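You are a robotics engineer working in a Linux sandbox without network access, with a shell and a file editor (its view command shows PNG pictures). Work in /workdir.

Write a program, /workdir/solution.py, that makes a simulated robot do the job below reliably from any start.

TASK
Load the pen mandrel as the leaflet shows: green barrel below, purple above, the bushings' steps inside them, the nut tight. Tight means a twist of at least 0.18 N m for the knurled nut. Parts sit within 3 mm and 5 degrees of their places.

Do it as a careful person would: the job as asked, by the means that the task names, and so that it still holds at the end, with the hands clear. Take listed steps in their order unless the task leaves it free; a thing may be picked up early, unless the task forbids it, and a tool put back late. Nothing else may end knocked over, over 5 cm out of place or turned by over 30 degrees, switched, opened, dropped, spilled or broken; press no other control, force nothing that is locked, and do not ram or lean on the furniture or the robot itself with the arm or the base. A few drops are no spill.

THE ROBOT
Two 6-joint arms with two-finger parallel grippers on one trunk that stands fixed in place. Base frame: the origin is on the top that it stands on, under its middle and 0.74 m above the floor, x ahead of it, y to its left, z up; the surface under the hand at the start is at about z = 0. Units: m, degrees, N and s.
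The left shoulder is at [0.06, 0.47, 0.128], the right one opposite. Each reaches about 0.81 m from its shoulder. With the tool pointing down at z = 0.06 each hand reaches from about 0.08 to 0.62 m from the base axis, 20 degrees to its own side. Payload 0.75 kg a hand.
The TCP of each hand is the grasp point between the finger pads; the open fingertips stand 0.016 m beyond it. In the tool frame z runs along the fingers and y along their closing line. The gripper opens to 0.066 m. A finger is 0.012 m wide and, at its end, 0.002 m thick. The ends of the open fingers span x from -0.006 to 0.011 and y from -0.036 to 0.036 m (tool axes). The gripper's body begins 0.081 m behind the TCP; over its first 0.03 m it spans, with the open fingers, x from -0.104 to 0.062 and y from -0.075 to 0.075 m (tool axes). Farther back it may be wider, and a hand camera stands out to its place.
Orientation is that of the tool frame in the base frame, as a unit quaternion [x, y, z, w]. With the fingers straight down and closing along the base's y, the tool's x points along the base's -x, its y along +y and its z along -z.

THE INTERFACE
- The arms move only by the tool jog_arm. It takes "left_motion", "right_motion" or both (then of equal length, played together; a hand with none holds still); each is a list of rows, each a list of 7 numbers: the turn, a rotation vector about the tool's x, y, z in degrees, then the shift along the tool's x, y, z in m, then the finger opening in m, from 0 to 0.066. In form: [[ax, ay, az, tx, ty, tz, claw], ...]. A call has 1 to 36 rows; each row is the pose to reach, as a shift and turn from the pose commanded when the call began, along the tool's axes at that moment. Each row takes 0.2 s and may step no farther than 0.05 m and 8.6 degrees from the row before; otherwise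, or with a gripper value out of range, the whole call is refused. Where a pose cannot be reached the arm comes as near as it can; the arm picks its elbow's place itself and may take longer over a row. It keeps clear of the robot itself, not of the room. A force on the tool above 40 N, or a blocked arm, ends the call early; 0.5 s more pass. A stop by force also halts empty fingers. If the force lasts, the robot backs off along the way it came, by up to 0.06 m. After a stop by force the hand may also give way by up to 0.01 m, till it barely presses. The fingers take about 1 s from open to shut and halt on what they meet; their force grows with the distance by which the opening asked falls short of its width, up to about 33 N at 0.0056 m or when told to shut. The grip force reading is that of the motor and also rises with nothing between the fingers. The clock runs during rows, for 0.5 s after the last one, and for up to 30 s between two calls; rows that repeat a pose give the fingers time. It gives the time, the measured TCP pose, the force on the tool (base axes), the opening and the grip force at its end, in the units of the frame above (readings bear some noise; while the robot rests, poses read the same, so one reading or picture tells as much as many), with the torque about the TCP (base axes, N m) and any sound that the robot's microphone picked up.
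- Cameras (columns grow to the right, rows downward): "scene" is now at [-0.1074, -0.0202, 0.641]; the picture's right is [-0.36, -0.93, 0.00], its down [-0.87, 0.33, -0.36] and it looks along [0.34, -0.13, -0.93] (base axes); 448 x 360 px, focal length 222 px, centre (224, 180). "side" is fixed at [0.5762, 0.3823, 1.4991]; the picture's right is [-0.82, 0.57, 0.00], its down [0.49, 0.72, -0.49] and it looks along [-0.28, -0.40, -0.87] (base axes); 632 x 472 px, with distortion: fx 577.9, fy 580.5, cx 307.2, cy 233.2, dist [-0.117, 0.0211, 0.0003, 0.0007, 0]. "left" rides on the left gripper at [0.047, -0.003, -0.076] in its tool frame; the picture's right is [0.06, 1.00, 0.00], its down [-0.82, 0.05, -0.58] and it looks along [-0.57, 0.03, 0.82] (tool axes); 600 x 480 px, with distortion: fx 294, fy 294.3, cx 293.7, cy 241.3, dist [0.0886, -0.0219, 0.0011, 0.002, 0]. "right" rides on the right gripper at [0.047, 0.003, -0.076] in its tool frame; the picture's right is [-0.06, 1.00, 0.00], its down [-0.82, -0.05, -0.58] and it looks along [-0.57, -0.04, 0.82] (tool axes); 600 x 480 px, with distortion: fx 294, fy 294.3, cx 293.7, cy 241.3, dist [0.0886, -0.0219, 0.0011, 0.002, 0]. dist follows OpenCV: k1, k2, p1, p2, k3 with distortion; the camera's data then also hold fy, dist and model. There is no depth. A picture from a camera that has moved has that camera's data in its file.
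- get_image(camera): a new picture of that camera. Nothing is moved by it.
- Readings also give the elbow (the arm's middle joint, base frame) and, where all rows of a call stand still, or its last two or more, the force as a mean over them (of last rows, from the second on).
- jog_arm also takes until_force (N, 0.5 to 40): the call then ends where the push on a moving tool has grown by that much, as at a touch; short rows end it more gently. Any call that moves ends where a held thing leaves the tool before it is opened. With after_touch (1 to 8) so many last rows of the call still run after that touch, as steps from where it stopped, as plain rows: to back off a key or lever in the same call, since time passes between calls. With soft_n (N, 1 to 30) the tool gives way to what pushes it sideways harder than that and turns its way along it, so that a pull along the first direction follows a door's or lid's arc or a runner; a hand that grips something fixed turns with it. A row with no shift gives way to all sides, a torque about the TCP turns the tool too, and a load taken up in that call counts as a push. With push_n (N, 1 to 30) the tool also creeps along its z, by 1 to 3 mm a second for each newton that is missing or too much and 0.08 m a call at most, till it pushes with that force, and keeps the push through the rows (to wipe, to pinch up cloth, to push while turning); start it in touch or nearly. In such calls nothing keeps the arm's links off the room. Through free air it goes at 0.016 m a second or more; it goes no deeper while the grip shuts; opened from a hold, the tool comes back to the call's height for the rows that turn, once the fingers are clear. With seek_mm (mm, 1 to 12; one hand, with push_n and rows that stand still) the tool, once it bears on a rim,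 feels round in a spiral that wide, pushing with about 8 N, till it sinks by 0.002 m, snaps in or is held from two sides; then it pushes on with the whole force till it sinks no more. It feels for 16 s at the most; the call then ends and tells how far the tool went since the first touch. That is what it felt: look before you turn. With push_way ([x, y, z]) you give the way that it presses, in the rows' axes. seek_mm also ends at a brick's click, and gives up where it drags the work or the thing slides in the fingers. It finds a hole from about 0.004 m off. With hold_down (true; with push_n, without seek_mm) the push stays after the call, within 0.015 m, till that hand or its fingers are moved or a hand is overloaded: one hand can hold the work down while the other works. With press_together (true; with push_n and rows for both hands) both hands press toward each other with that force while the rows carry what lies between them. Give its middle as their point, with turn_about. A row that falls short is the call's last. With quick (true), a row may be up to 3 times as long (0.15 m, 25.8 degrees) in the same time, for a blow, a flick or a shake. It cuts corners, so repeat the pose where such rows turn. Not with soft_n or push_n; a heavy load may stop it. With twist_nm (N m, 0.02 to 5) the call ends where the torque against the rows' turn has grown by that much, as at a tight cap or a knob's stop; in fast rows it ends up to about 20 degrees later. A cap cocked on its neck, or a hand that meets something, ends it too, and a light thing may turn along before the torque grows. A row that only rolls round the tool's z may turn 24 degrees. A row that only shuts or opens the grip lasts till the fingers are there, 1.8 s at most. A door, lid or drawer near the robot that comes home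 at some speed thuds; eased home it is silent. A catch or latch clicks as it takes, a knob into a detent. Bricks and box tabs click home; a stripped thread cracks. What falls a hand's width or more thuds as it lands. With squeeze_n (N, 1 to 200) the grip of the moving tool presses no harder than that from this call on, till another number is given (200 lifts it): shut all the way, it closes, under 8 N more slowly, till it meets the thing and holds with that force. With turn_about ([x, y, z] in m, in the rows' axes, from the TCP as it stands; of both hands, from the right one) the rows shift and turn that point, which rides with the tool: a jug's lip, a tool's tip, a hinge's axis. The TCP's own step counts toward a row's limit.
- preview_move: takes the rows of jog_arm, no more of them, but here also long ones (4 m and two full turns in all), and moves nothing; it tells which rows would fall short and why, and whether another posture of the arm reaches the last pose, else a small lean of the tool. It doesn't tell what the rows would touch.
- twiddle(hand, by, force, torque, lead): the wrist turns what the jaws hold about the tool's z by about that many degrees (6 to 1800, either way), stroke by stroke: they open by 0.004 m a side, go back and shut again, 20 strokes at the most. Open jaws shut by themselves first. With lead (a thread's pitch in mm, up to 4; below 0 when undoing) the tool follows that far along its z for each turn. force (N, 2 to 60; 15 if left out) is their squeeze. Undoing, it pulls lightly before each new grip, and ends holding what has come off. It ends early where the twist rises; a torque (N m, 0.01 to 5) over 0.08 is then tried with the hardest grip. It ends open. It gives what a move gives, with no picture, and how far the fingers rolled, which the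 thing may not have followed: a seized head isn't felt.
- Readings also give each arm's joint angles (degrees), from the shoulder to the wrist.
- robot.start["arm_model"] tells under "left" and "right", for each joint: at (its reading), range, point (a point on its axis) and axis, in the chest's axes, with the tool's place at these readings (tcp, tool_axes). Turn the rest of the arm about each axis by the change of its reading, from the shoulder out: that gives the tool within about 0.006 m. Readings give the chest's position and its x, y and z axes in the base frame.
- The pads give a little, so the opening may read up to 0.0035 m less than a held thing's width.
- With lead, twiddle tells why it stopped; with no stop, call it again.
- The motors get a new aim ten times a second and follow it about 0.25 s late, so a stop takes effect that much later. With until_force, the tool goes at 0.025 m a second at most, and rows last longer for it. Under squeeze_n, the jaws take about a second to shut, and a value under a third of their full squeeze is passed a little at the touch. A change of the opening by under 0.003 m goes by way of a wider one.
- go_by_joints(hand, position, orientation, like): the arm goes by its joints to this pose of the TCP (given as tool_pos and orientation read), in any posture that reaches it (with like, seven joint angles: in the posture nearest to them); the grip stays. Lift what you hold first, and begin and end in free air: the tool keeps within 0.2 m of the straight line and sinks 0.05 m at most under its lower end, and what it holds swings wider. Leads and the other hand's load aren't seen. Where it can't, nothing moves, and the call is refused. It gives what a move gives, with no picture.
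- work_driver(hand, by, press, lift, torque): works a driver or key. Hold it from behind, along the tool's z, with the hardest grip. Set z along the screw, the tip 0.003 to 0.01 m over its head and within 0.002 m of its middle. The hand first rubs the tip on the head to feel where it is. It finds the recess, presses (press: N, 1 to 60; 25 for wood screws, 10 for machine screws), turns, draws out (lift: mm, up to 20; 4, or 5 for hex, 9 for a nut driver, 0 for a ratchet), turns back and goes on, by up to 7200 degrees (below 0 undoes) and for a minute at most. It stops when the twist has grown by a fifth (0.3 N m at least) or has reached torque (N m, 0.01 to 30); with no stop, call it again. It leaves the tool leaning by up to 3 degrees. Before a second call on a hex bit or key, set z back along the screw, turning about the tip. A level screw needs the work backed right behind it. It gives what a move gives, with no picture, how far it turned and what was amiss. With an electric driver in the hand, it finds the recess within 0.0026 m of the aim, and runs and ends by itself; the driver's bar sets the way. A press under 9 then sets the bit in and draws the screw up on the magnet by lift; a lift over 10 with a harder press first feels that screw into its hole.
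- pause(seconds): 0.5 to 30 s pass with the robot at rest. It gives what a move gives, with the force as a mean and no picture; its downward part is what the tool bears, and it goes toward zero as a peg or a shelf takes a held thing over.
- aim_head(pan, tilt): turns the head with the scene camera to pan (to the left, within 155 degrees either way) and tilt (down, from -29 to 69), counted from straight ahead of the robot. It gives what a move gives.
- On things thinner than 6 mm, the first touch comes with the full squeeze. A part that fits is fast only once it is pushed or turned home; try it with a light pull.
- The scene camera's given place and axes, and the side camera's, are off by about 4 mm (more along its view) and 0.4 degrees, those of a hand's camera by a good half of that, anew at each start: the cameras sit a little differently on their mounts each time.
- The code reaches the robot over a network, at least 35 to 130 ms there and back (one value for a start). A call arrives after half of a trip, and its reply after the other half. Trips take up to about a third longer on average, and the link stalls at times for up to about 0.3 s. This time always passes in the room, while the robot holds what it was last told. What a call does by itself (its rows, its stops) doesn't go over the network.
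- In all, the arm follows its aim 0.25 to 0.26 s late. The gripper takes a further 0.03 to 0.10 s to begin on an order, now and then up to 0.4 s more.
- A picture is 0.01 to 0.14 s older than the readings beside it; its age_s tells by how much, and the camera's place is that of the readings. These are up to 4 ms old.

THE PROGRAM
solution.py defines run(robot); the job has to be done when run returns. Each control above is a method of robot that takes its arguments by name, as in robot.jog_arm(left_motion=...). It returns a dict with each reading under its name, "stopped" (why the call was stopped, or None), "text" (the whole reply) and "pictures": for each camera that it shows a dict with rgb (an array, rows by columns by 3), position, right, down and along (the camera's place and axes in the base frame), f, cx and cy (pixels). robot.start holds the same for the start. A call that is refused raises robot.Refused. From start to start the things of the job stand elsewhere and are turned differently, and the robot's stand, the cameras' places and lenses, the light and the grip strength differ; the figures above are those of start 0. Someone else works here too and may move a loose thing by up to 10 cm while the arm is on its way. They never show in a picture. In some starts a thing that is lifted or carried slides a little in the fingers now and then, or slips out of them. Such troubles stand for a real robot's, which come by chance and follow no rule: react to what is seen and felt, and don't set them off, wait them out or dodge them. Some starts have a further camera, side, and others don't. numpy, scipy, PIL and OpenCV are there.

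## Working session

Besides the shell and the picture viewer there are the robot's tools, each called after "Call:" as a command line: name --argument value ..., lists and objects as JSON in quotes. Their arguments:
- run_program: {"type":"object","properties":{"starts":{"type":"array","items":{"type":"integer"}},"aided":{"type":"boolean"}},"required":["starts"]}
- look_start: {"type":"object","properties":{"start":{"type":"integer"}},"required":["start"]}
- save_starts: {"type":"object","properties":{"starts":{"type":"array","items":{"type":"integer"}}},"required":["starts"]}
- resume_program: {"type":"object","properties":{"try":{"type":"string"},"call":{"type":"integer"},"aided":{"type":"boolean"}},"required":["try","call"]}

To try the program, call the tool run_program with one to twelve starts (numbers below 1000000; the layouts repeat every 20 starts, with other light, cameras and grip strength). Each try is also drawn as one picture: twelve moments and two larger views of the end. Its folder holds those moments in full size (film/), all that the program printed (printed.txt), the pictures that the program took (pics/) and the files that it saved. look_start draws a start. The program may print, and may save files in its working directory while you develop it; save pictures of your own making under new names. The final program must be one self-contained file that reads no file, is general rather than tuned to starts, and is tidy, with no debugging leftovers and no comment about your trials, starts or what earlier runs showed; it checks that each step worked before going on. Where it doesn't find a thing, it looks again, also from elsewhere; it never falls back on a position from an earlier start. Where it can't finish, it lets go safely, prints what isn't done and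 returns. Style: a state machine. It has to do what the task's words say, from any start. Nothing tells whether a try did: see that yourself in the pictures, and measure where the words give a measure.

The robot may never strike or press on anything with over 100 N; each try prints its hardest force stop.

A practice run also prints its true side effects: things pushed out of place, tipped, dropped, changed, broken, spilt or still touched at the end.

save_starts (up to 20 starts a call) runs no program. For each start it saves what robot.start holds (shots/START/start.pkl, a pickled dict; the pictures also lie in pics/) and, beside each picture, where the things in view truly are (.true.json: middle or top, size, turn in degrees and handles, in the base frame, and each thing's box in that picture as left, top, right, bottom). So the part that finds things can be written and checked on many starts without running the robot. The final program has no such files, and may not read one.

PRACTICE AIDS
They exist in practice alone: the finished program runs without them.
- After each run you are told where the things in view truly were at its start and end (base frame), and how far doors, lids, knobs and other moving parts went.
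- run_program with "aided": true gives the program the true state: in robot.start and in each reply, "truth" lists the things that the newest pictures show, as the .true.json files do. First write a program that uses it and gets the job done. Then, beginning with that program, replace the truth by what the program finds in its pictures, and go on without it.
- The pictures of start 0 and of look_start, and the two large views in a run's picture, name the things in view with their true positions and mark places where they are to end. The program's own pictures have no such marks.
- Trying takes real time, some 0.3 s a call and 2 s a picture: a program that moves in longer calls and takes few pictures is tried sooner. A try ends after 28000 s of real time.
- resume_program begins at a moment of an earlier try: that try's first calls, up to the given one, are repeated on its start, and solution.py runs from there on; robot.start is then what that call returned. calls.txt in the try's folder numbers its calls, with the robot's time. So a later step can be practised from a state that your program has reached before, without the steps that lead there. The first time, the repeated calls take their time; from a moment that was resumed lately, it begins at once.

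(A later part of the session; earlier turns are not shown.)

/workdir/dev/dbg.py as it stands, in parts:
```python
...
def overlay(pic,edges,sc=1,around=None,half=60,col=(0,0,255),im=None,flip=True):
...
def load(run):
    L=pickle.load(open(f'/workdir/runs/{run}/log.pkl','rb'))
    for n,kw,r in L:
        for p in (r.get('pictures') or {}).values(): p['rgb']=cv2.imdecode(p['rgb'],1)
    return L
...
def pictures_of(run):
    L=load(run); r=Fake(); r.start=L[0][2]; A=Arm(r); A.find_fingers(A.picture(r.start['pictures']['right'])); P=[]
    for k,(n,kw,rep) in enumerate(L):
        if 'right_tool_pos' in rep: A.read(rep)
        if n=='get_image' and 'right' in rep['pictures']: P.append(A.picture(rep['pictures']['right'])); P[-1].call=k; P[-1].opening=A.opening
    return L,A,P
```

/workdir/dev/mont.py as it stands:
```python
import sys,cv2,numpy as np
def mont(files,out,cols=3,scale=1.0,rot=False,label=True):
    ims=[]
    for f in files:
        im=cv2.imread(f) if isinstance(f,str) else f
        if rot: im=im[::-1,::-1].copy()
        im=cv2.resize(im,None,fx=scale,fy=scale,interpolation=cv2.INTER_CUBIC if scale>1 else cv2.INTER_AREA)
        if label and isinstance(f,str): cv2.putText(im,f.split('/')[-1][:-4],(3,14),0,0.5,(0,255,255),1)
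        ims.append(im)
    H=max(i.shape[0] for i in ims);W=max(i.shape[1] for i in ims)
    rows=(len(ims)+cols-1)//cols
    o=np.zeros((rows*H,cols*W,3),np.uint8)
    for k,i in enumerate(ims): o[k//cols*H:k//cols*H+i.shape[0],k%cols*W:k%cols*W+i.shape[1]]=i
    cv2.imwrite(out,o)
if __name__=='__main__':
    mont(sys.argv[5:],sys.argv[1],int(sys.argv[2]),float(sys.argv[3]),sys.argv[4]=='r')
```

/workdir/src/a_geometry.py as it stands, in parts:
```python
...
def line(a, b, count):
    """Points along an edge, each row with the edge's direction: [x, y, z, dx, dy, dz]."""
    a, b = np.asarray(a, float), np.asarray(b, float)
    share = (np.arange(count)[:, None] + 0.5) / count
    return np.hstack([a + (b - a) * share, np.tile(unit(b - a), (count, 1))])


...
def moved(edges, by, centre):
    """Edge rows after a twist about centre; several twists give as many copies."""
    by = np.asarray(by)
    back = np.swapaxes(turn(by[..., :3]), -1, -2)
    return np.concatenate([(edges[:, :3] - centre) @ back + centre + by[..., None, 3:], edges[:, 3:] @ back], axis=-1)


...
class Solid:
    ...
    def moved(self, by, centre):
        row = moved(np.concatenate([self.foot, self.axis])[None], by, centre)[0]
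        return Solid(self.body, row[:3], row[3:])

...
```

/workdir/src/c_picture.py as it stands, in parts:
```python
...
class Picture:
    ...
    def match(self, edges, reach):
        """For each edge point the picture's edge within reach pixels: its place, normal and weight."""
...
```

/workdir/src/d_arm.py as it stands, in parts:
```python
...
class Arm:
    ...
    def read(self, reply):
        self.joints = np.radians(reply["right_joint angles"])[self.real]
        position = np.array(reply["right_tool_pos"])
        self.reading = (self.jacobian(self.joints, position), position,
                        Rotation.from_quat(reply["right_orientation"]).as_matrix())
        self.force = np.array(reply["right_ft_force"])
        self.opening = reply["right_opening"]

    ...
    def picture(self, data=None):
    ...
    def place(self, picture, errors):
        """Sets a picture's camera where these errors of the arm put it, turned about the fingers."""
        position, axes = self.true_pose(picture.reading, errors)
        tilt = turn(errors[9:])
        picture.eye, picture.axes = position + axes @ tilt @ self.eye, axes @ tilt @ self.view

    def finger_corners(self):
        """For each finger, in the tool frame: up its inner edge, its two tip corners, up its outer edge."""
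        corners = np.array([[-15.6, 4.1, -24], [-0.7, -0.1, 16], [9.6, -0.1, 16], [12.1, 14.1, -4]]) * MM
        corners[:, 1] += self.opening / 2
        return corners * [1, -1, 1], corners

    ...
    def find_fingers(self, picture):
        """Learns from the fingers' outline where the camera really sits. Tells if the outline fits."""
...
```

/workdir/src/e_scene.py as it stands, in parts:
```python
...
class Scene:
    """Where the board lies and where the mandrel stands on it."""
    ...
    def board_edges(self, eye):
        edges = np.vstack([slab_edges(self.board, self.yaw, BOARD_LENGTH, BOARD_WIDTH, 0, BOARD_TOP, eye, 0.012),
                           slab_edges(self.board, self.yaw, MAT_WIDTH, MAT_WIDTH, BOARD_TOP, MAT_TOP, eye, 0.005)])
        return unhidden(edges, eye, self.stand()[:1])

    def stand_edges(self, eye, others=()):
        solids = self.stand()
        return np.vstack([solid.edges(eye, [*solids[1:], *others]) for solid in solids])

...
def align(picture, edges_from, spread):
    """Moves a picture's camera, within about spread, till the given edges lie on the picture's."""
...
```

View /workdir/view/a.png

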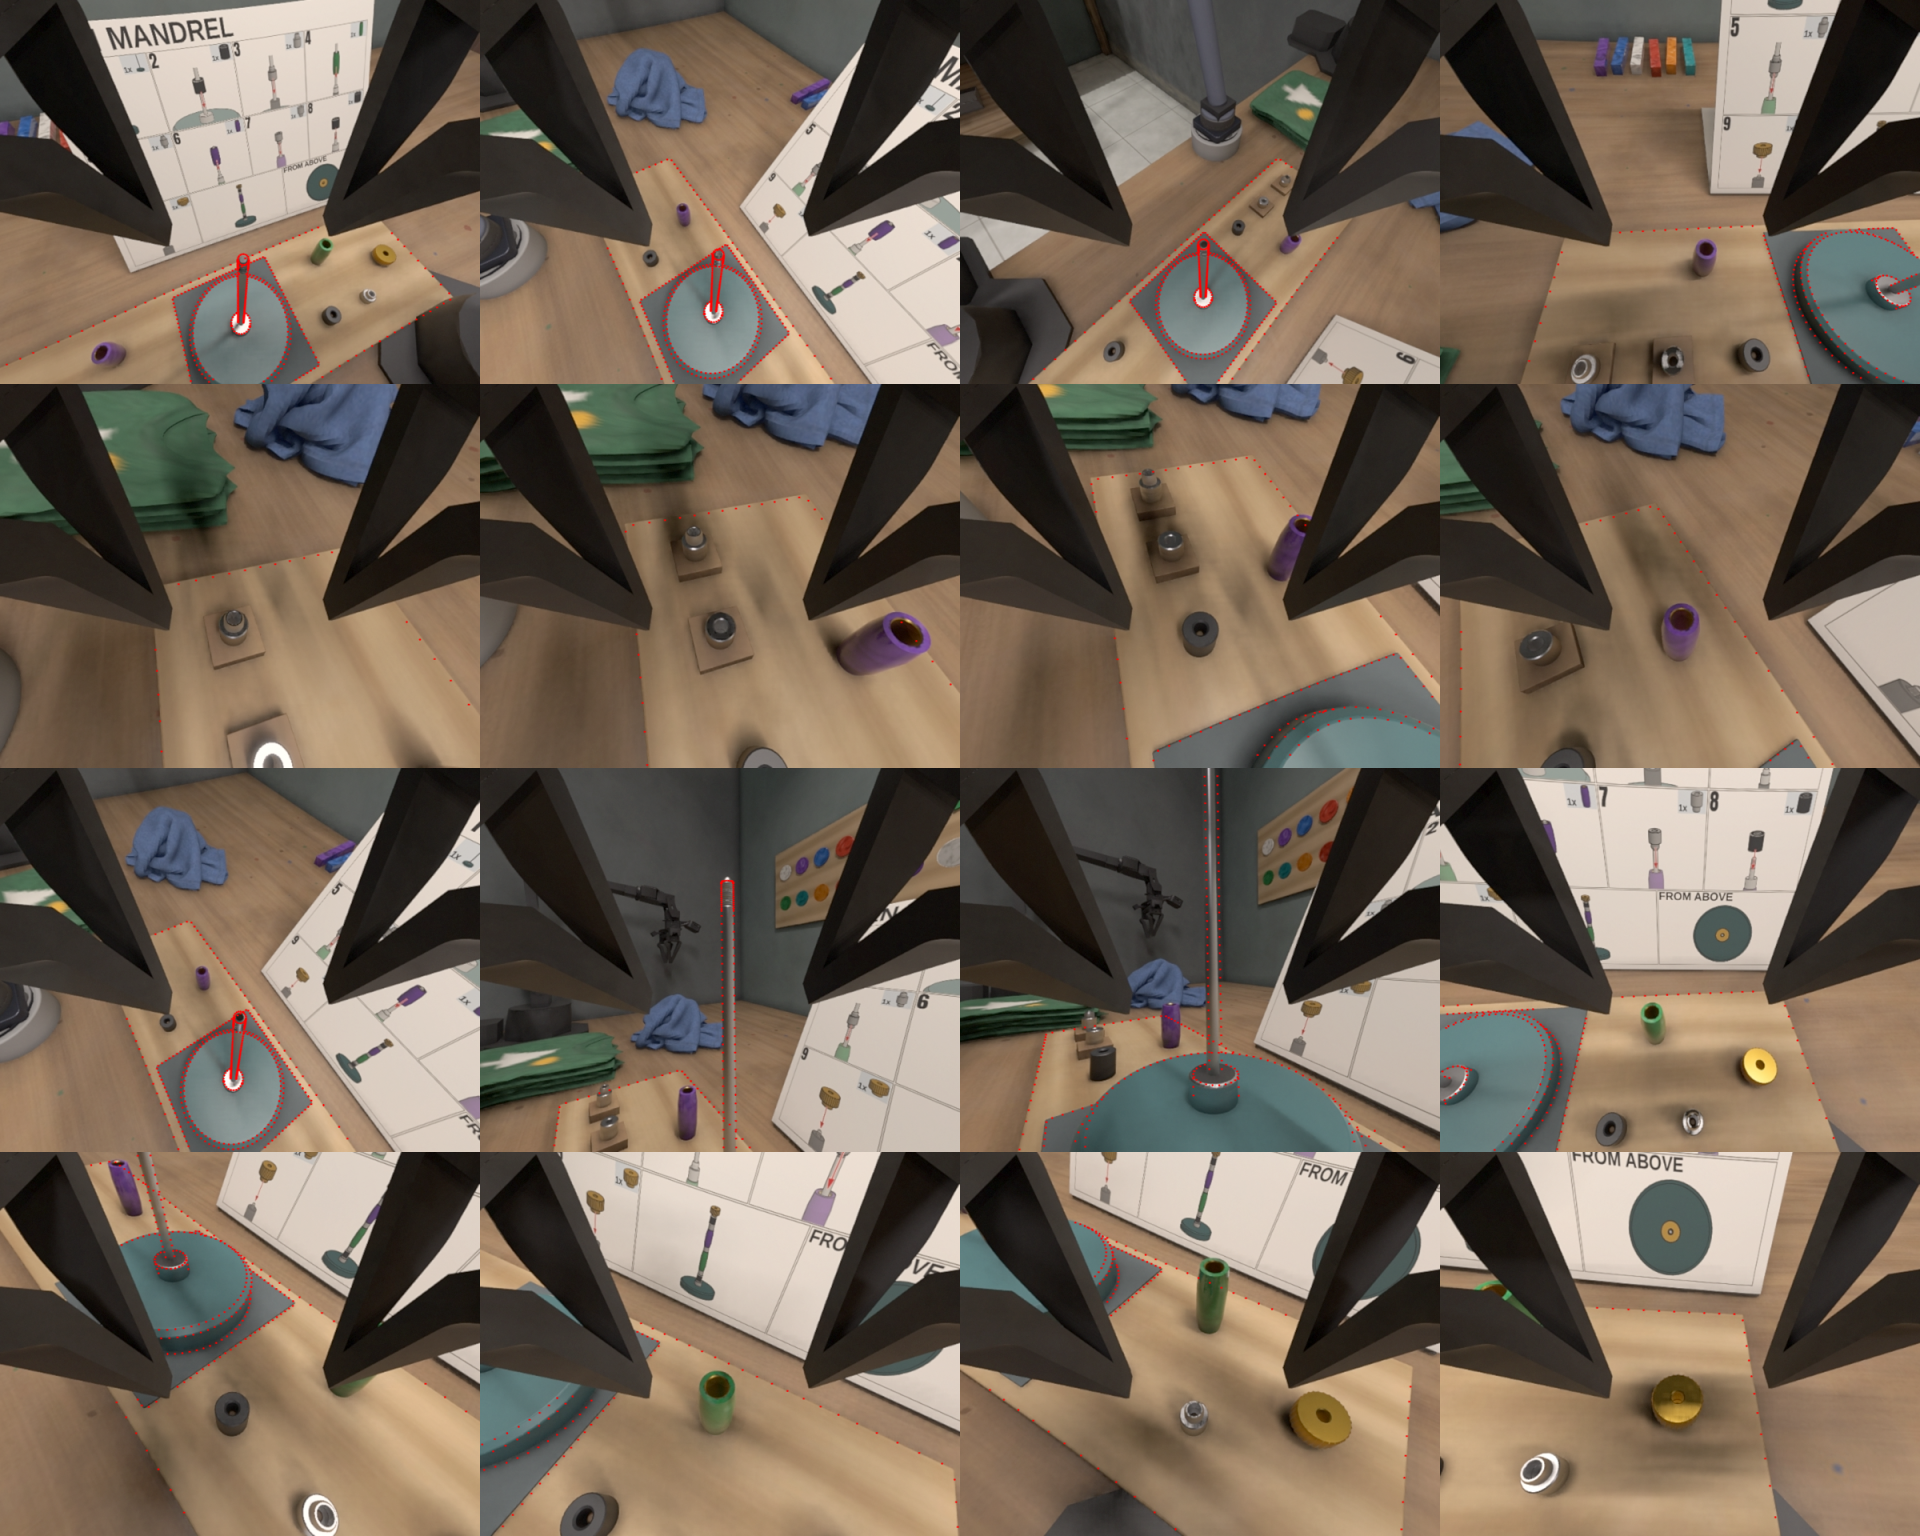

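```bash
cd /workdir/dev && (python3 t13.py 3 6 > /tmp/o1.txt & python3 t13.py 14 16 > /tmp/o2.txt; wait); grep -v "^     " /tmp/o1.txt /tmp/o2.txt | sed 's/np.float64//g' | cut -c1-220
cat > t14.py <<'E'
from dbg import *
def views_of(s):
    L,A,P=pictures_of(f'008_start{s}'); A.errors,b,y,f=pickle.load(open(f'cal{s}.pkl','rb')); sc=Scene(b,y,f); V=[]
    for p in P:
        A.place(p,A.errors); align(p,sc.edges,np.r_[np.full(3,np.radians(.5)),np.full(3,.002)])
        bd,st=sc.board_edges(p.eye),sc.stand_edges(p.eye); V.append((p,bd,st,p.match(np.vstack([bd,st]),2),p.focal.copy()))
    return A,sc,V
for s in map(int,sys.argv[1:]):
    A,sc,V=views_of(s)
    ex={'none':[], 'z':[0],'f':[1],'z+f':[0,1],'mat':[0,2,3,4],'tilt':[0,5,6],'sag3':[0,7],'eye':[0,8,9,10],'fric':[0,11,12,13],'all':list(range(14))}
    for name,idx in ex.items():
        spread=np.r_[A.ERRORS,[.02,.02,.1,.02,.02],np.array([.005,.02,.01,.01,.01,.01,.01,.03,.003,.003,.003,.3,.3,.3])[idx]]
        def misfit(x):
            e=np.zeros(14); e[idx]=x[17:]; rows=[x/spread]; bx,by,spin,sx,sy=x[12:17]
            for p,bd,st,m,f0 in V:
                er=x[:12].copy(); J,pos,ax=p.reading
                w=-(J[3:].T+np.cross(J[:3].T,ax[:,2]*-.12))[:,2]; er[3]+=e[7]*w[3]
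                er[[1,2,4]]+=e[11:14]*np.array([w[1]**2,0,w[4]**2])*.3
                A.place(p,er); p.focal=f0*(1+e[1]); p.eye=p.eye+ax@e[8:11]
                b=bd.copy(); mat=b[:,2]>.0141; mat|=(abs(b[:,:2]-sc.board[:2])<.074).all(1)
                b[mat,:2]+=(b[mat,:2]-sc.board[:2])*e[2]; b[~mat,:2]+=(b[~mat,:2]-sc.board[:2])*e[3:5]
                E=np.vstack([moved(b,[0,0,spin,bx,by,0],sc.board),st+[sx,sy,0,0,0,0]]); E=moved(E,[e[5],e[6],0,0,0,e[0]],sc.board)
                rows.append(.3*p.misfit(E,m))
            return np.concatenate(rows)
        r=least_squares(misfit,np.r_[A.errors,np.zeros(5+len(idx))],loss='soft_l1',f_scale=.3,x_scale=spread)
        print(s,name,round(r.cost,1),np.degrees(r.x[:12]).round(1),(sc.foot[:2]+r.x[15:17]).round(4),(r.x[17:]*1e3).round(1))
E
(python3 t14.py 1 3 6 > /tmp/o1.txt & python3 t14.py 2 14 16 > /tmp/o2.txt; wait); cat /tmp/o1.txt /tmp/o2.txt
```

```text
/tmp/o1.txt:   1 0.94 [(0.94)]
/tmp/o1.txt:   0 0.96 [(0.94), (0.96)]
/tmp/o1.txt:   2 0.89 [(0.93), (0.97), (0.92)]
/tmp/o1.txt:   3 0.82 [(0.94), (0.96), (0.93), (0.82)]
/tmp/o1.txt:   8 0.9 [(0.94), (0.96), (0.91), (0.82), (0.9)]
/tmp/o1.txt:   9 0.93 [(0.93), (0.96), (0.92), (0.83), (0.9), (0.91)]
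/tmp/o1.txt:   11 0.85 [(0.94), (0.96), (0.93), (0.79), (0.88), (0.9), (0.85)]
/tmp/o1.txt:3 [ 0.02  0.09 -0.44 -0.87 -0.06  2.97 -0.49  0.97 -0.03 -0.25 -0.01  0.  ] Scene(board=array([ 0.2009, -0.231 ,  0.016 ]), yaw=(89.9017193245021), foot=array([ 0.2009, -0.231 ,  0.016 ])) 35
/tmp/o1.txt:   1 0.53 [(0.6)]
/tmp/o1.txt:   0 0.72 [(0.66), (0.73)]
/tmp/o1.txt:   2 0.78 [(0.88), (0.87), (0.87)]
/tmp/o1.txt:   3 0.83 [(0.89), (0.92), (0.87), (0.85)]
/tmp/o1.txt:   8 0.91 [(0.91), (0.92), (0.85), (0.86), (0.91)]
/tmp/o1.txt:   9 0.9 [(0.86), (0.87), (0.89), (0.78), (0.81), (0.46)]
/tmp/o1.txt:   11 0.81 [(0.82), (0.8), (0.89), (0.73), (0.83), (0.39), (0.59)]
/tmp/o1.txt:6 [-0.01  0.06 -0.02  1.79  2.82  4.07 -0.6  -2.06 -0.84 -0.39 -0.46 -0.03] Scene(board=array([ 0.192 , -0.2276,  0.016 ]), yaw=(90.66935756137725), foot=array([ 0.1915, -0.2275,  0.016 ])) 38
/tmp/o2.txt:   1 0.92 [(0.93)]
/tmp/o2.txt:   0 0.9 [(0.91), (0.94)]
/tmp/o2.txt:   2 0.89 [(0.93), (0.95), (0.88)]
/tmp/o2.txt:   3 0.82 [(0.92), (0.95), (0.89), (0.83)]
/tmp/o2.txt:   8 0.91 [(0.92), (0.93), (0.91), (0.83), (0.89)]
/tmp/o2.txt:   9 0.91 [(0.93), (0.95), (0.87), (0.84), (0.89), (0.89)]
/tmp/o2.txt:   11 0.85 [(0.93), (0.94), (0.88), (0.8), (0.9), (0.82), (0.74)]
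/tmp/o2.txt:14 [-0.08  1.18 -1.87 -3.33  1.45  3.24 -1.14  2.85 -0.71  0.04 -0.21  0.01] Scene(board=array([ 0.2032, -0.2338,  0.016 ]), yaw=(89.15087701457203), foot=array([ 0.2034, -0.2338,  0.016 ])) 30
/tmp/o2.txt:   1 0.89 [(0.89)]
/tmp/o2.txt:   0 0.95 [(0.9), (0.95)]
/tmp/o2.txt:   2 0.9 [(0.9), (0.96), (0.87)]
/tmp/o2.txt:   3 0.83 [(0.9), (0.95), (0.88), (0.82)]
/tmp/o2.txt:   8 0.9 [(0.9), (0.95), (0.87), (0.82), (0.88)]
/tmp/o2.txt:   9 0.83 [(0.87), (0.94), (0.88), (0.79), (0.89), (0.85)]
/tmp/o2.txt:   11 0.8 [(0.87), (0.92), (0.89), (0.77), (0.88), (0.84), (0.78)]
/tmp/o2.txt:16 [ 3.37 -0.02  0.12  1.31 -1.17  5.   -1.09 -1.03 -0.64 -0.18 -0.08  0.03] Scene(board=array([ 0.1888, -0.2194,  0.016 ]), yaw=(93.67335320710659), foot=array([ 0.1885, -0.2193,  0.016 ])) 35
1 none 108.8 [-0.1  0.1  1.  -0.7 -0.7 -3.6 -0.2 -3.5  4.2  0.2 -0.2 -0. ] [ 0.2018 -0.2311] []
1 z 96.6 [-5.5 -0.2  1.1 -0.7 -0.9 -3.5  0.5 -1.7  3.4  0.2 -0.3 -0. ] [ 0.2236 -0.2456] [-2.9]
1 f 104.9 [-2.7  0.2  1.  -0.7 -0.7 -3.6 -0.3 -3.   1.5  0.2 -0.4 -0. ] [ 0.2124 -0.2377] [-5.6]
1 z+f 96.5 [-5.6 -0.2  1.2 -0.7 -1.  -3.5  0.6 -1.7  4.   0.2 -0.2 -0. ] [ 0.2242 -0.246 ] [-3.2  1.2]
1 mat 92.0 [-5.2 -0.1  1.  -0.7 -0.9 -3.6  0.3 -1.6  2.9  0.2 -0.3 -0. ] [ 0.2227 -0.2447] [-2.8 -0.7 -5.7  1.1]
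1 tilt 62.7 [ 5.1  0.2  1.  -0.5 -1.  -3.5 -0.2 -1.5  0.2  0.1 -0.2 -0. ] [ 0.178  -0.2192] [-3.4  0.2 11.3]
1 sag3 96.6 [-5.5 -0.2  1.1 -0.7 -0.9 -3.5  0.5 -1.7  3.4  0.2 -0.3 -0. ] [ 0.2236 -0.2456] [-2.9 -1.1]
1 eye 87.5 [-6.  -0.3  1.  -0.6 -1.1 -3.6  0.6 -0.7  1.2  0.4 -0.2 -0. ] [ 0.2252 -0.2462] [-2.2 -0.4  0.9 -1.2]
1 fric 95.7 [-5.5  0.   1.1 -0.7 -0.9 -3.5 -1.1 -1.8  3.2  0.2 -0.2 -0. ] [ 0.2238 -0.2458] [ -3.  161.9   0.   19.1]
1 all 55.5 [ 5.   0.4  1.  -0.5 -1.  -3.6 -1.6 -1.3 -0.8  0.2 -0.2 -0. ] [ 0.1783 -0.2196] [ -3.1  -1.1  -2.   -6.7  -2.2  -1.1  11.3  -1.4  -0.1   0.4  -0.  161.4  -0.  -13. ]
3 none 43.2 [-3.  -0.1  0.8 -0.8 -0.1  3.  -0.2 -2.5  0.6 -0.2 -0.   0. ] [ 0.2128 -0.2386] []
3 z 40.2 [-4.1 -0.2  0.8 -0.8 -0.3  3.   0.  -1.7 -0.3 -0.2 -0.   0. ] [ 0.2174 -0.2419] [-1.1]
3 f 42.4 [-3.2 -0.1  0.8 -0.8 -0.2  3.  -0.2 -2.4 -0.3 -0.2 -0.1  0. ] [ 0.2139 -0.2393] [-2.]
3 z+f 40.2 [-4.2 -0.3  0.8 -0.8 -0.3  3.   0.  -1.6 -0.1 -0.2 -0.   0. ] [ 0.2175 -0.242 ] [-1.2  0.6]
3 mat 35.2 [-3.8 -0.1  0.7 -0.8 -0.2  3.  -0.1 -1.6 -0.7 -0.2 -0.   0. ] [ 0.216  -0.2408] [-0.8 -0.  -5.8  0.4]
3 tilt 39.4 [-4.4 -0.8  1.  -0.8 -0.3  3.   0.3 -1.7 -0.6 -0.3 -0.   0. ] [ 0.2182 -0.2426] [ 0.3  4.8 -2. ]
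3 sag3 40.2 [-4.1 -0.2  0.8 -0.8 -0.3  3.   0.  -1.7 -0.3 -0.2 -0.   0. ] [ 0.2174 -0.2419] [-1.1  0.2]
3 eye 39.1 [-4.3 -0.3  0.8 -0.8 -0.3  3.   0.1 -1.3  1.3 -0.2 -0.   0. ] [ 0.2182 -0.2424] [-2.2 -0.2  0.1  0.9]
3 fric 39.0 [-4.   0.1  0.8 -0.8 -0.2  3.  -2.2 -1.8 -0.6 -0.3 -0.   0. ] [ 0.217  -0.2416] [ -1.1 207.4   0.  -10.9]
3 all 31.9 [-4.2 -0.5  0.9 -0.8 -0.3  3.  -1.4 -1.5  0.5 -0.2  0.   0. ] [ 0.2174 -0.242 ] [ -0.9  -1.9   0.   -6.3  -0.6   3.7  -1.8   0.1  -0.5   0.1   1.1 176.5   0.    9. ]
6 none 188.6 [  1.1   0.1   1.1   1.4   3.2  23.8  -0.2  -6.1   3.7  -0.5  -0.4 -19.4] [ 0.187  -0.2264] []
6 z 188.1 [  0.6   0.    1.2   1.4   3.3  23.   -0.1  -6.6   3.7  -0.5  -0.4 -18.5] [ 0.189  -0.2277] [0.6]
6 f 186.8 [  1.2  -0.1   1.3   1.4   3.2  22.9   0.1  -6.7   6.2  -0.5  -0.3 -18.5] [ 0.1864 -0.2263] [3.7]
6 z+f 186.5 [  1.9  -0.1   1.3   1.4   3.2  23.4   0.2  -6.4   7.3  -0.5  -0.2 -19. ] [ 0.1836 -0.2247] [-0.6  5.2]
6 mat 176.7 [  0.8   0.8   1.    1.4   3.4  27.4  -1.5  -7.2   5.   -0.5  -0.4 -23. ] [ 0.1889 -0.2255] [0.  5.  1.4 9.9]
6 tilt 183.5 [  0.5   1.5   0.7   1.3   3.3  25.1  -1.   -5.8   2.6  -0.5  -0.4 -20.6] [ 0.1893 -0.2279] [ -3.9 -13.7   8.8]
6 sag3 188.1 [  0.6   0.    1.2   1.4   3.3  23.   -0.1  -6.6   3.7  -0.5  -0.4 -18.5] [ 0.189  -0.2277] [0.6 0.8]
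6 eye 179.7 [  2.8  -0.6   1.7   1.4   2.8  21.2   0.8  -6.1   9.2  -0.5  -0.1 -16.7] [ 0.1795 -0.2231] [-1.9 -1.5 -0.1  0.7]
6 fric 188.1 [  0.6  -0.    1.2   1.4   3.3  23.2   0.3  -6.5   3.7  -0.5  -0.4 -18.8] [ 0.189  -0.2277] [  0.6 -35.1   0.   20.5]
6 all 173.5 [ 0.2 -1.5  2.3  1.6  2.6  4.5  1.5 -8.  14.6 -0.5 -0.3 -0.1] [ 0.1916 -0.2283] [  0.1  -6.9   3.9  -1.3   4.8   8.7  -7.8  -0.3  -1.8  -0.5   3.1 -36.1  -0.   20.3]
2 none 51.6 [ 0.   1.  -0.7 -2.2  0.1  1.1 -1.6  0.3 -2.6 -0.  -0.3 -0. ] [ 0.2042 -0.2317] []
2 z 50.5 [-0.1  1.1 -0.8 -2.2 -0.   1.1 -1.7  0.8 -3.2 -0.  -0.4 -0. ] [ 0.2047 -0.2319] [-0.7]
2 f 51.6 [ 0.   1.  -0.7 -2.2  0.1  1.1 -1.7  0.3 -2.9 -0.  -0.4 -0. ] [ 0.2043 -0.2317] [-0.6]
2 z+f 50.3 [-0.1  1.  -0.7 -2.2 -0.   1.1 -1.7  0.8 -2.4 -0.  -0.3 -0. ] [ 0.2047 -0.232 ] [-1.   1.7]
2 mat 45.6 [-0.   1.3 -0.8 -2.2 -0.   1.1 -2.   0.6 -3.2 -0.  -0.4 -0. ] [ 0.2047 -0.2315] [-0.7 -0.3 -3.7  2.9]
2 tilt 47.5 [ 0.   0.8 -0.6 -2.2 -0.   1.1 -1.7  0.6 -3.6 -0.  -0.3 -0. ] [ 0.2039 -0.2317] [0.  2.9 1.2]
2 sag3 50.5 [-0.1  1.1 -0.8 -2.2 -0.   1.1 -1.7  0.8 -3.2 -0.  -0.4 -0. ] [ 0.2047 -0.2319] [-0.7 -1.1]
2 eye 43.3 [-4.6  0.4 -0.2 -2.2 -0.2  1.1 -0.6  0.9 -3.2  0.  -0.2  0. ] [ 0.2227 -0.2442] [-1.4 -0.9  0.2 -0.3]
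2 fric 48.6 [-0.2  1.5 -0.7 -2.2  0.   1.1 -4.6  0.6 -3.6 -0.  -0.3 -0. ] [ 0.205  -0.2321] [ -0.7 273.6   0.  -19.2]
2 all 36.4 [-4.   0.2 -0.  -2.2 -0.1  1.1 -2.9  0.3 -4.8 -0.  -0.2 -0. ] [ 0.2203 -0.2425] [  1.1  -4.4   0.   -3.9   1.2   7.2  -2.5  -1.9  -1.2   0.    0.  213.8   0.  -21.3]
14 none 48.0 [-1.5  0.9 -0.3 -3.3  1.4  3.4 -0.8 -1.5  1.1  0.  -0.2 -0. ] [ 0.2084 -0.238 ] []
14 z 46.8 [-2.7  0.8 -0.3 -3.3  1.3  3.4 -0.7 -1.   0.1  0.  -0.2 -0. ] [ 0.2134 -0.2413] [-0.8]
14 f 47.9 [-1.3  0.9 -0.2 -3.3  1.4  3.4 -0.8 -1.6  1.6  0.  -0.2  0. ] [ 0.2077 -0.2376] [0.7]
14 z+f 45.3 [-3.2  0.7 -0.2 -3.3  1.3  3.4 -0.5 -0.9  1.3  0.  -0.1  0. ] [ 0.2153 -0.2427] [-1.5  3.9]
14 mat 43.4 [-2.3  1.1 -0.3 -3.3  1.4  3.4 -1.2 -1.3  0.5  0.  -0.2  0. ] [ 0.212  -0.2397] [-0.8  0.5 -1.9  3.2]
14 tilt 40.3 [-0.1  0.4 -0.2 -3.3  1.3  3.5 -0.8 -0.9  0.2 -0.  -0.2 -0. ] [ 0.2021 -0.2344] [ 1.4  7.1 -0.2]
14 sag3 46.8 [-2.7  0.8 -0.3 -3.3  1.3  3.4 -0.7 -1.   0.1  0.  -0.2 -0. ] [ 0.2134 -0.2413] [-0.8  2.8]
14 eye 41.4 [-3.7  0.5  0.  -3.2  1.2  3.4 -0.2 -1.1  5.3  0.1 -0.1  0. ] [ 0.217  -0.2438] [-3.4 -0.6  0.1  2.2]
14 fric 46.7 [-2.7  0.9 -0.2 -3.3  1.4  3.4 -1.2 -1.1  0.   0.  -0.2 -0. ] [ 0.2132 -0.2412] [-0.8 50.4  0.   7. ]
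14 all 33.3 [-2.8 -0.1  0.3 -3.2  1.2  3.5 -0.5 -1.4  3.7 -0.  -0.1  0. ] [ 0.2136 -0.2416] [-0.2 -1.4 -0.4 -3.3  1.4  9.2 -2.1  1.5 -0.7 -0.2  1.9 25.  -0.  18.8]
16 none 62.1 [-2.   0.1  0.2  1.3 -1.4  4.9 -1.3 -1.1 -4.1 -0.2 -0.1 -0. ] [ 0.2111 -0.232 ] []
16 z 63.1 [ 5.  -0.1  0.3  1.4 -1.4  5.  -0.8 -0.6 -3.8 -0.2 -0.1 -0. ] [ 0.1815 -0.2152] [-1.3]
16 f 60.9 [-2.1  0.2  0.1  1.3 -1.4  4.9 -1.4 -0.8 -5.7 -0.2 -0.2 -0. ] [ 0.2116 -0.2323] [-2.6]
16 z+f 63.1 [ 5.  -0.1  0.3  1.4 -1.4  5.  -0.8 -0.6 -3.8 -0.2 -0.1 -0. ] [ 0.1814 -0.2152] [-1.3  0.1]
16 mat 60.0 [ 4.8  0.   0.2  1.4 -1.4  5.  -1.1 -0.7 -4.  -0.2 -0.1 -0. ] [ 0.1821 -0.2153] [-1.2  0.1 -2.9  2.8]
16 tilt 59.9 [ 4.8 -0.2  0.3  1.4 -1.4  4.9 -0.6 -0.9 -2.9 -0.2 -0.1 -0. ] [ 0.1825 -0.2155] [-0.9  0.4 -3.3]
16 sag3 63.1 [ 5.  -0.1  0.3  1.4 -1.4  5.  -0.8 -0.6 -3.8 -0.2 -0.1 -0. ] [ 0.1815 -0.2152] [-1.3 -2.1]
16 eye 60.7 [ 6.1 -0.4  0.5  1.4 -1.5  5.  -0.3 -0.5 -0.5 -0.1 -0.  -0. ] [ 0.1763 -0.2128] [-3.1 -0.3  0.3  1.3]
16 fric 61.3 [ 5.2  0.3  0.3  1.4 -1.4  5.  -3.5 -0.8 -4.3 -0.2 -0.1 -0. ] [ 0.1803 -0.2147] [ -1.4 270.3   0.  -18.3]
16 all 49.5 [ 5.9 -0.2  0.5  1.5 -1.5  5.  -2.1 -0.9 -0.1 -0.  -0.1 -0. ] [ 0.1778 -0.2127] [ -2.6  -4.    0.6  -2.4   2.4   0.3  -4.9  -1.4  -0.6   0.6   1.8 171.1   0.   -6.3]
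```

```bash
cd /workdir/dev && cat > t15.py <<'E'
from dbg import *
ims=[]
for s in (1,6,16):
    L,A,P=pictures_of(f'008_start{s}'); print(s,(A.eye*1e3).round(1))
    for k,(n,kw,rep) in enumerate(L):
        if 'right_tool_pos' in rep: A.read(rep)
        if 'right' in (rep.get('pictures') or {}) and (k<9 or k>45):
            p=A.picture(rep['pictures']['right']); e=A.eye.copy(); ok=A.find_fingers(p); print('   ',k,ok,A.opening,(A.eye*1e3).round(1))
            if k==0:
                p.eye=A.eye; E=np.vstack([line(a,b,14) for c in A.finger_corners() for a,b in zip(c,c[1:])]); ims.append(overlay(p,E,2)[200:700])
            A.eye=e
mont(ims,'/workdir/view/a.png',1,1)
E
python3 t15.py;  grep "^     " /tmp/o1.txt | head -0; python3 t13.py 6 | tail -16
```

```text
1 [ 46.6   5.  -72.6]
    0 True 0.066 [ 46.6   5.  -72.6]
    3 True 0.066 [ 46.6   5.  -72.4]
    5 True 0.066 [ 46.6   5.1 -72.6]
    7 True 0.066 [ 46.6   5.  -72.7]
    46 True 0.066 [ 46.6   5.  -72.6]
    93 True 0.066 [ 46.6   5.1 -72.7]
    95 True 0.066 [ 46.6   5.  -72.6]
    97 True 0.066 [ 46.6   5.  -72.6]
    99 True 0.066 [ 46.6   5.  -72.6]
6 [ 48.6   3.8 -80.8]
    0 True 0.066 [ 48.6   3.8 -80.8]
    3 True 0.066 [ 48.5   3.8 -80.7]
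    5 True 0.066 [ 48.6   3.8 -80.7]
    7 True 0.066 [ 48.5   3.8 -80.8]
    46 True 0.066 [ 48.6   3.8 -80.8]
    48 True 0.066 [ 48.6   3.8 -80.8]
    50 True 0.066 [ 48.6   3.8 -80.8]
    52 True 0.066 [ 48.5   3.8 -80.8]
    54 True 0.066 [ 48.6   3.8 -80.8]
16 [ 46.6   4.5 -76.4]
    0 True 0.0661 [ 46.6   4.5 -76.4]
    3 True 0.0661 [ 46.6   4.4 -76.3]
    5 True 0.0661 [ 46.6   4.5 -76.2]
    7 True 0.0661 [ 46.6   4.4 -76.3]
    46 True 0.0661 [ 46.6   4.5 -76.3]
    48 True 0.0661 [ 46.6   4.5 -76.3]
    50 True 0.0661 [ 46.6   4.5 -76.3]
    52 True 0.0661 [ 46.6   4.5 -76.4]
    54 True 0.0661 [ 46.6   4.4 -76.4]
     0 [0.09 0.57 0.06] [ 2.1 -0.3  0.3] 0.82 0.93
     1 [-0.05  0.26  0.04] [ 0.7  0.2 -0.3] 0.85 0.9
     2 [ 0.28  0.18 -0.05] [ 0.8 -1.4 -0.5] 0.89 0.94
     3 [-0.23  0.22 -0.28] [ 1.6 -0.8 -2.2] 0.74 0.82
     4 [-0.43  0.02 -0.14] [ 0.5 -1.1 -2.1] 0.0 1.0
     5 [-0.55 -0.07 -0.39] [ 0.3 -0.1 -2.1] 0.11 1.0
     6 [-0.25 -0.1  -0.5 ] [ 0.1 -0.8 -1.7] 0.12 0.71
     7 [-0.47 -0.09 -0.08] [ 0.1 -0.6 -1.5] 0.47 0.92
     8 [0.12 0.17 0.03] [ 0.9 -0.4 -0.4] 0.83 0.91
     9 [ 0.55  0.23 -0.08] [-0.3  0.8 -0.8] 0.34 0.89
     10 [-0.82 -1.01  0.41] [-4.8  1.  -0.9] 0.12 0.8
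     11 [ 0.05 -0.17 -0.08] [ 0.6  0.4 -1.9] 0.66 0.82
     12 [-0.   -0.06 -0.29] [ 0.1 -0.8 -1.6] 0.34 0.77
     13 [-0.1   0.04 -0.26] [ 0.3 -1.1  0.5] 0.47 0.77
     14 [ 0.03 -0.34 -0.29] [ 0.5 -0.  -2.1] 0.35 0.85
     15 [ 0.33 -0.03 -0.09] [ 0.1  0.8 -0. ] 0.5 0.95
```

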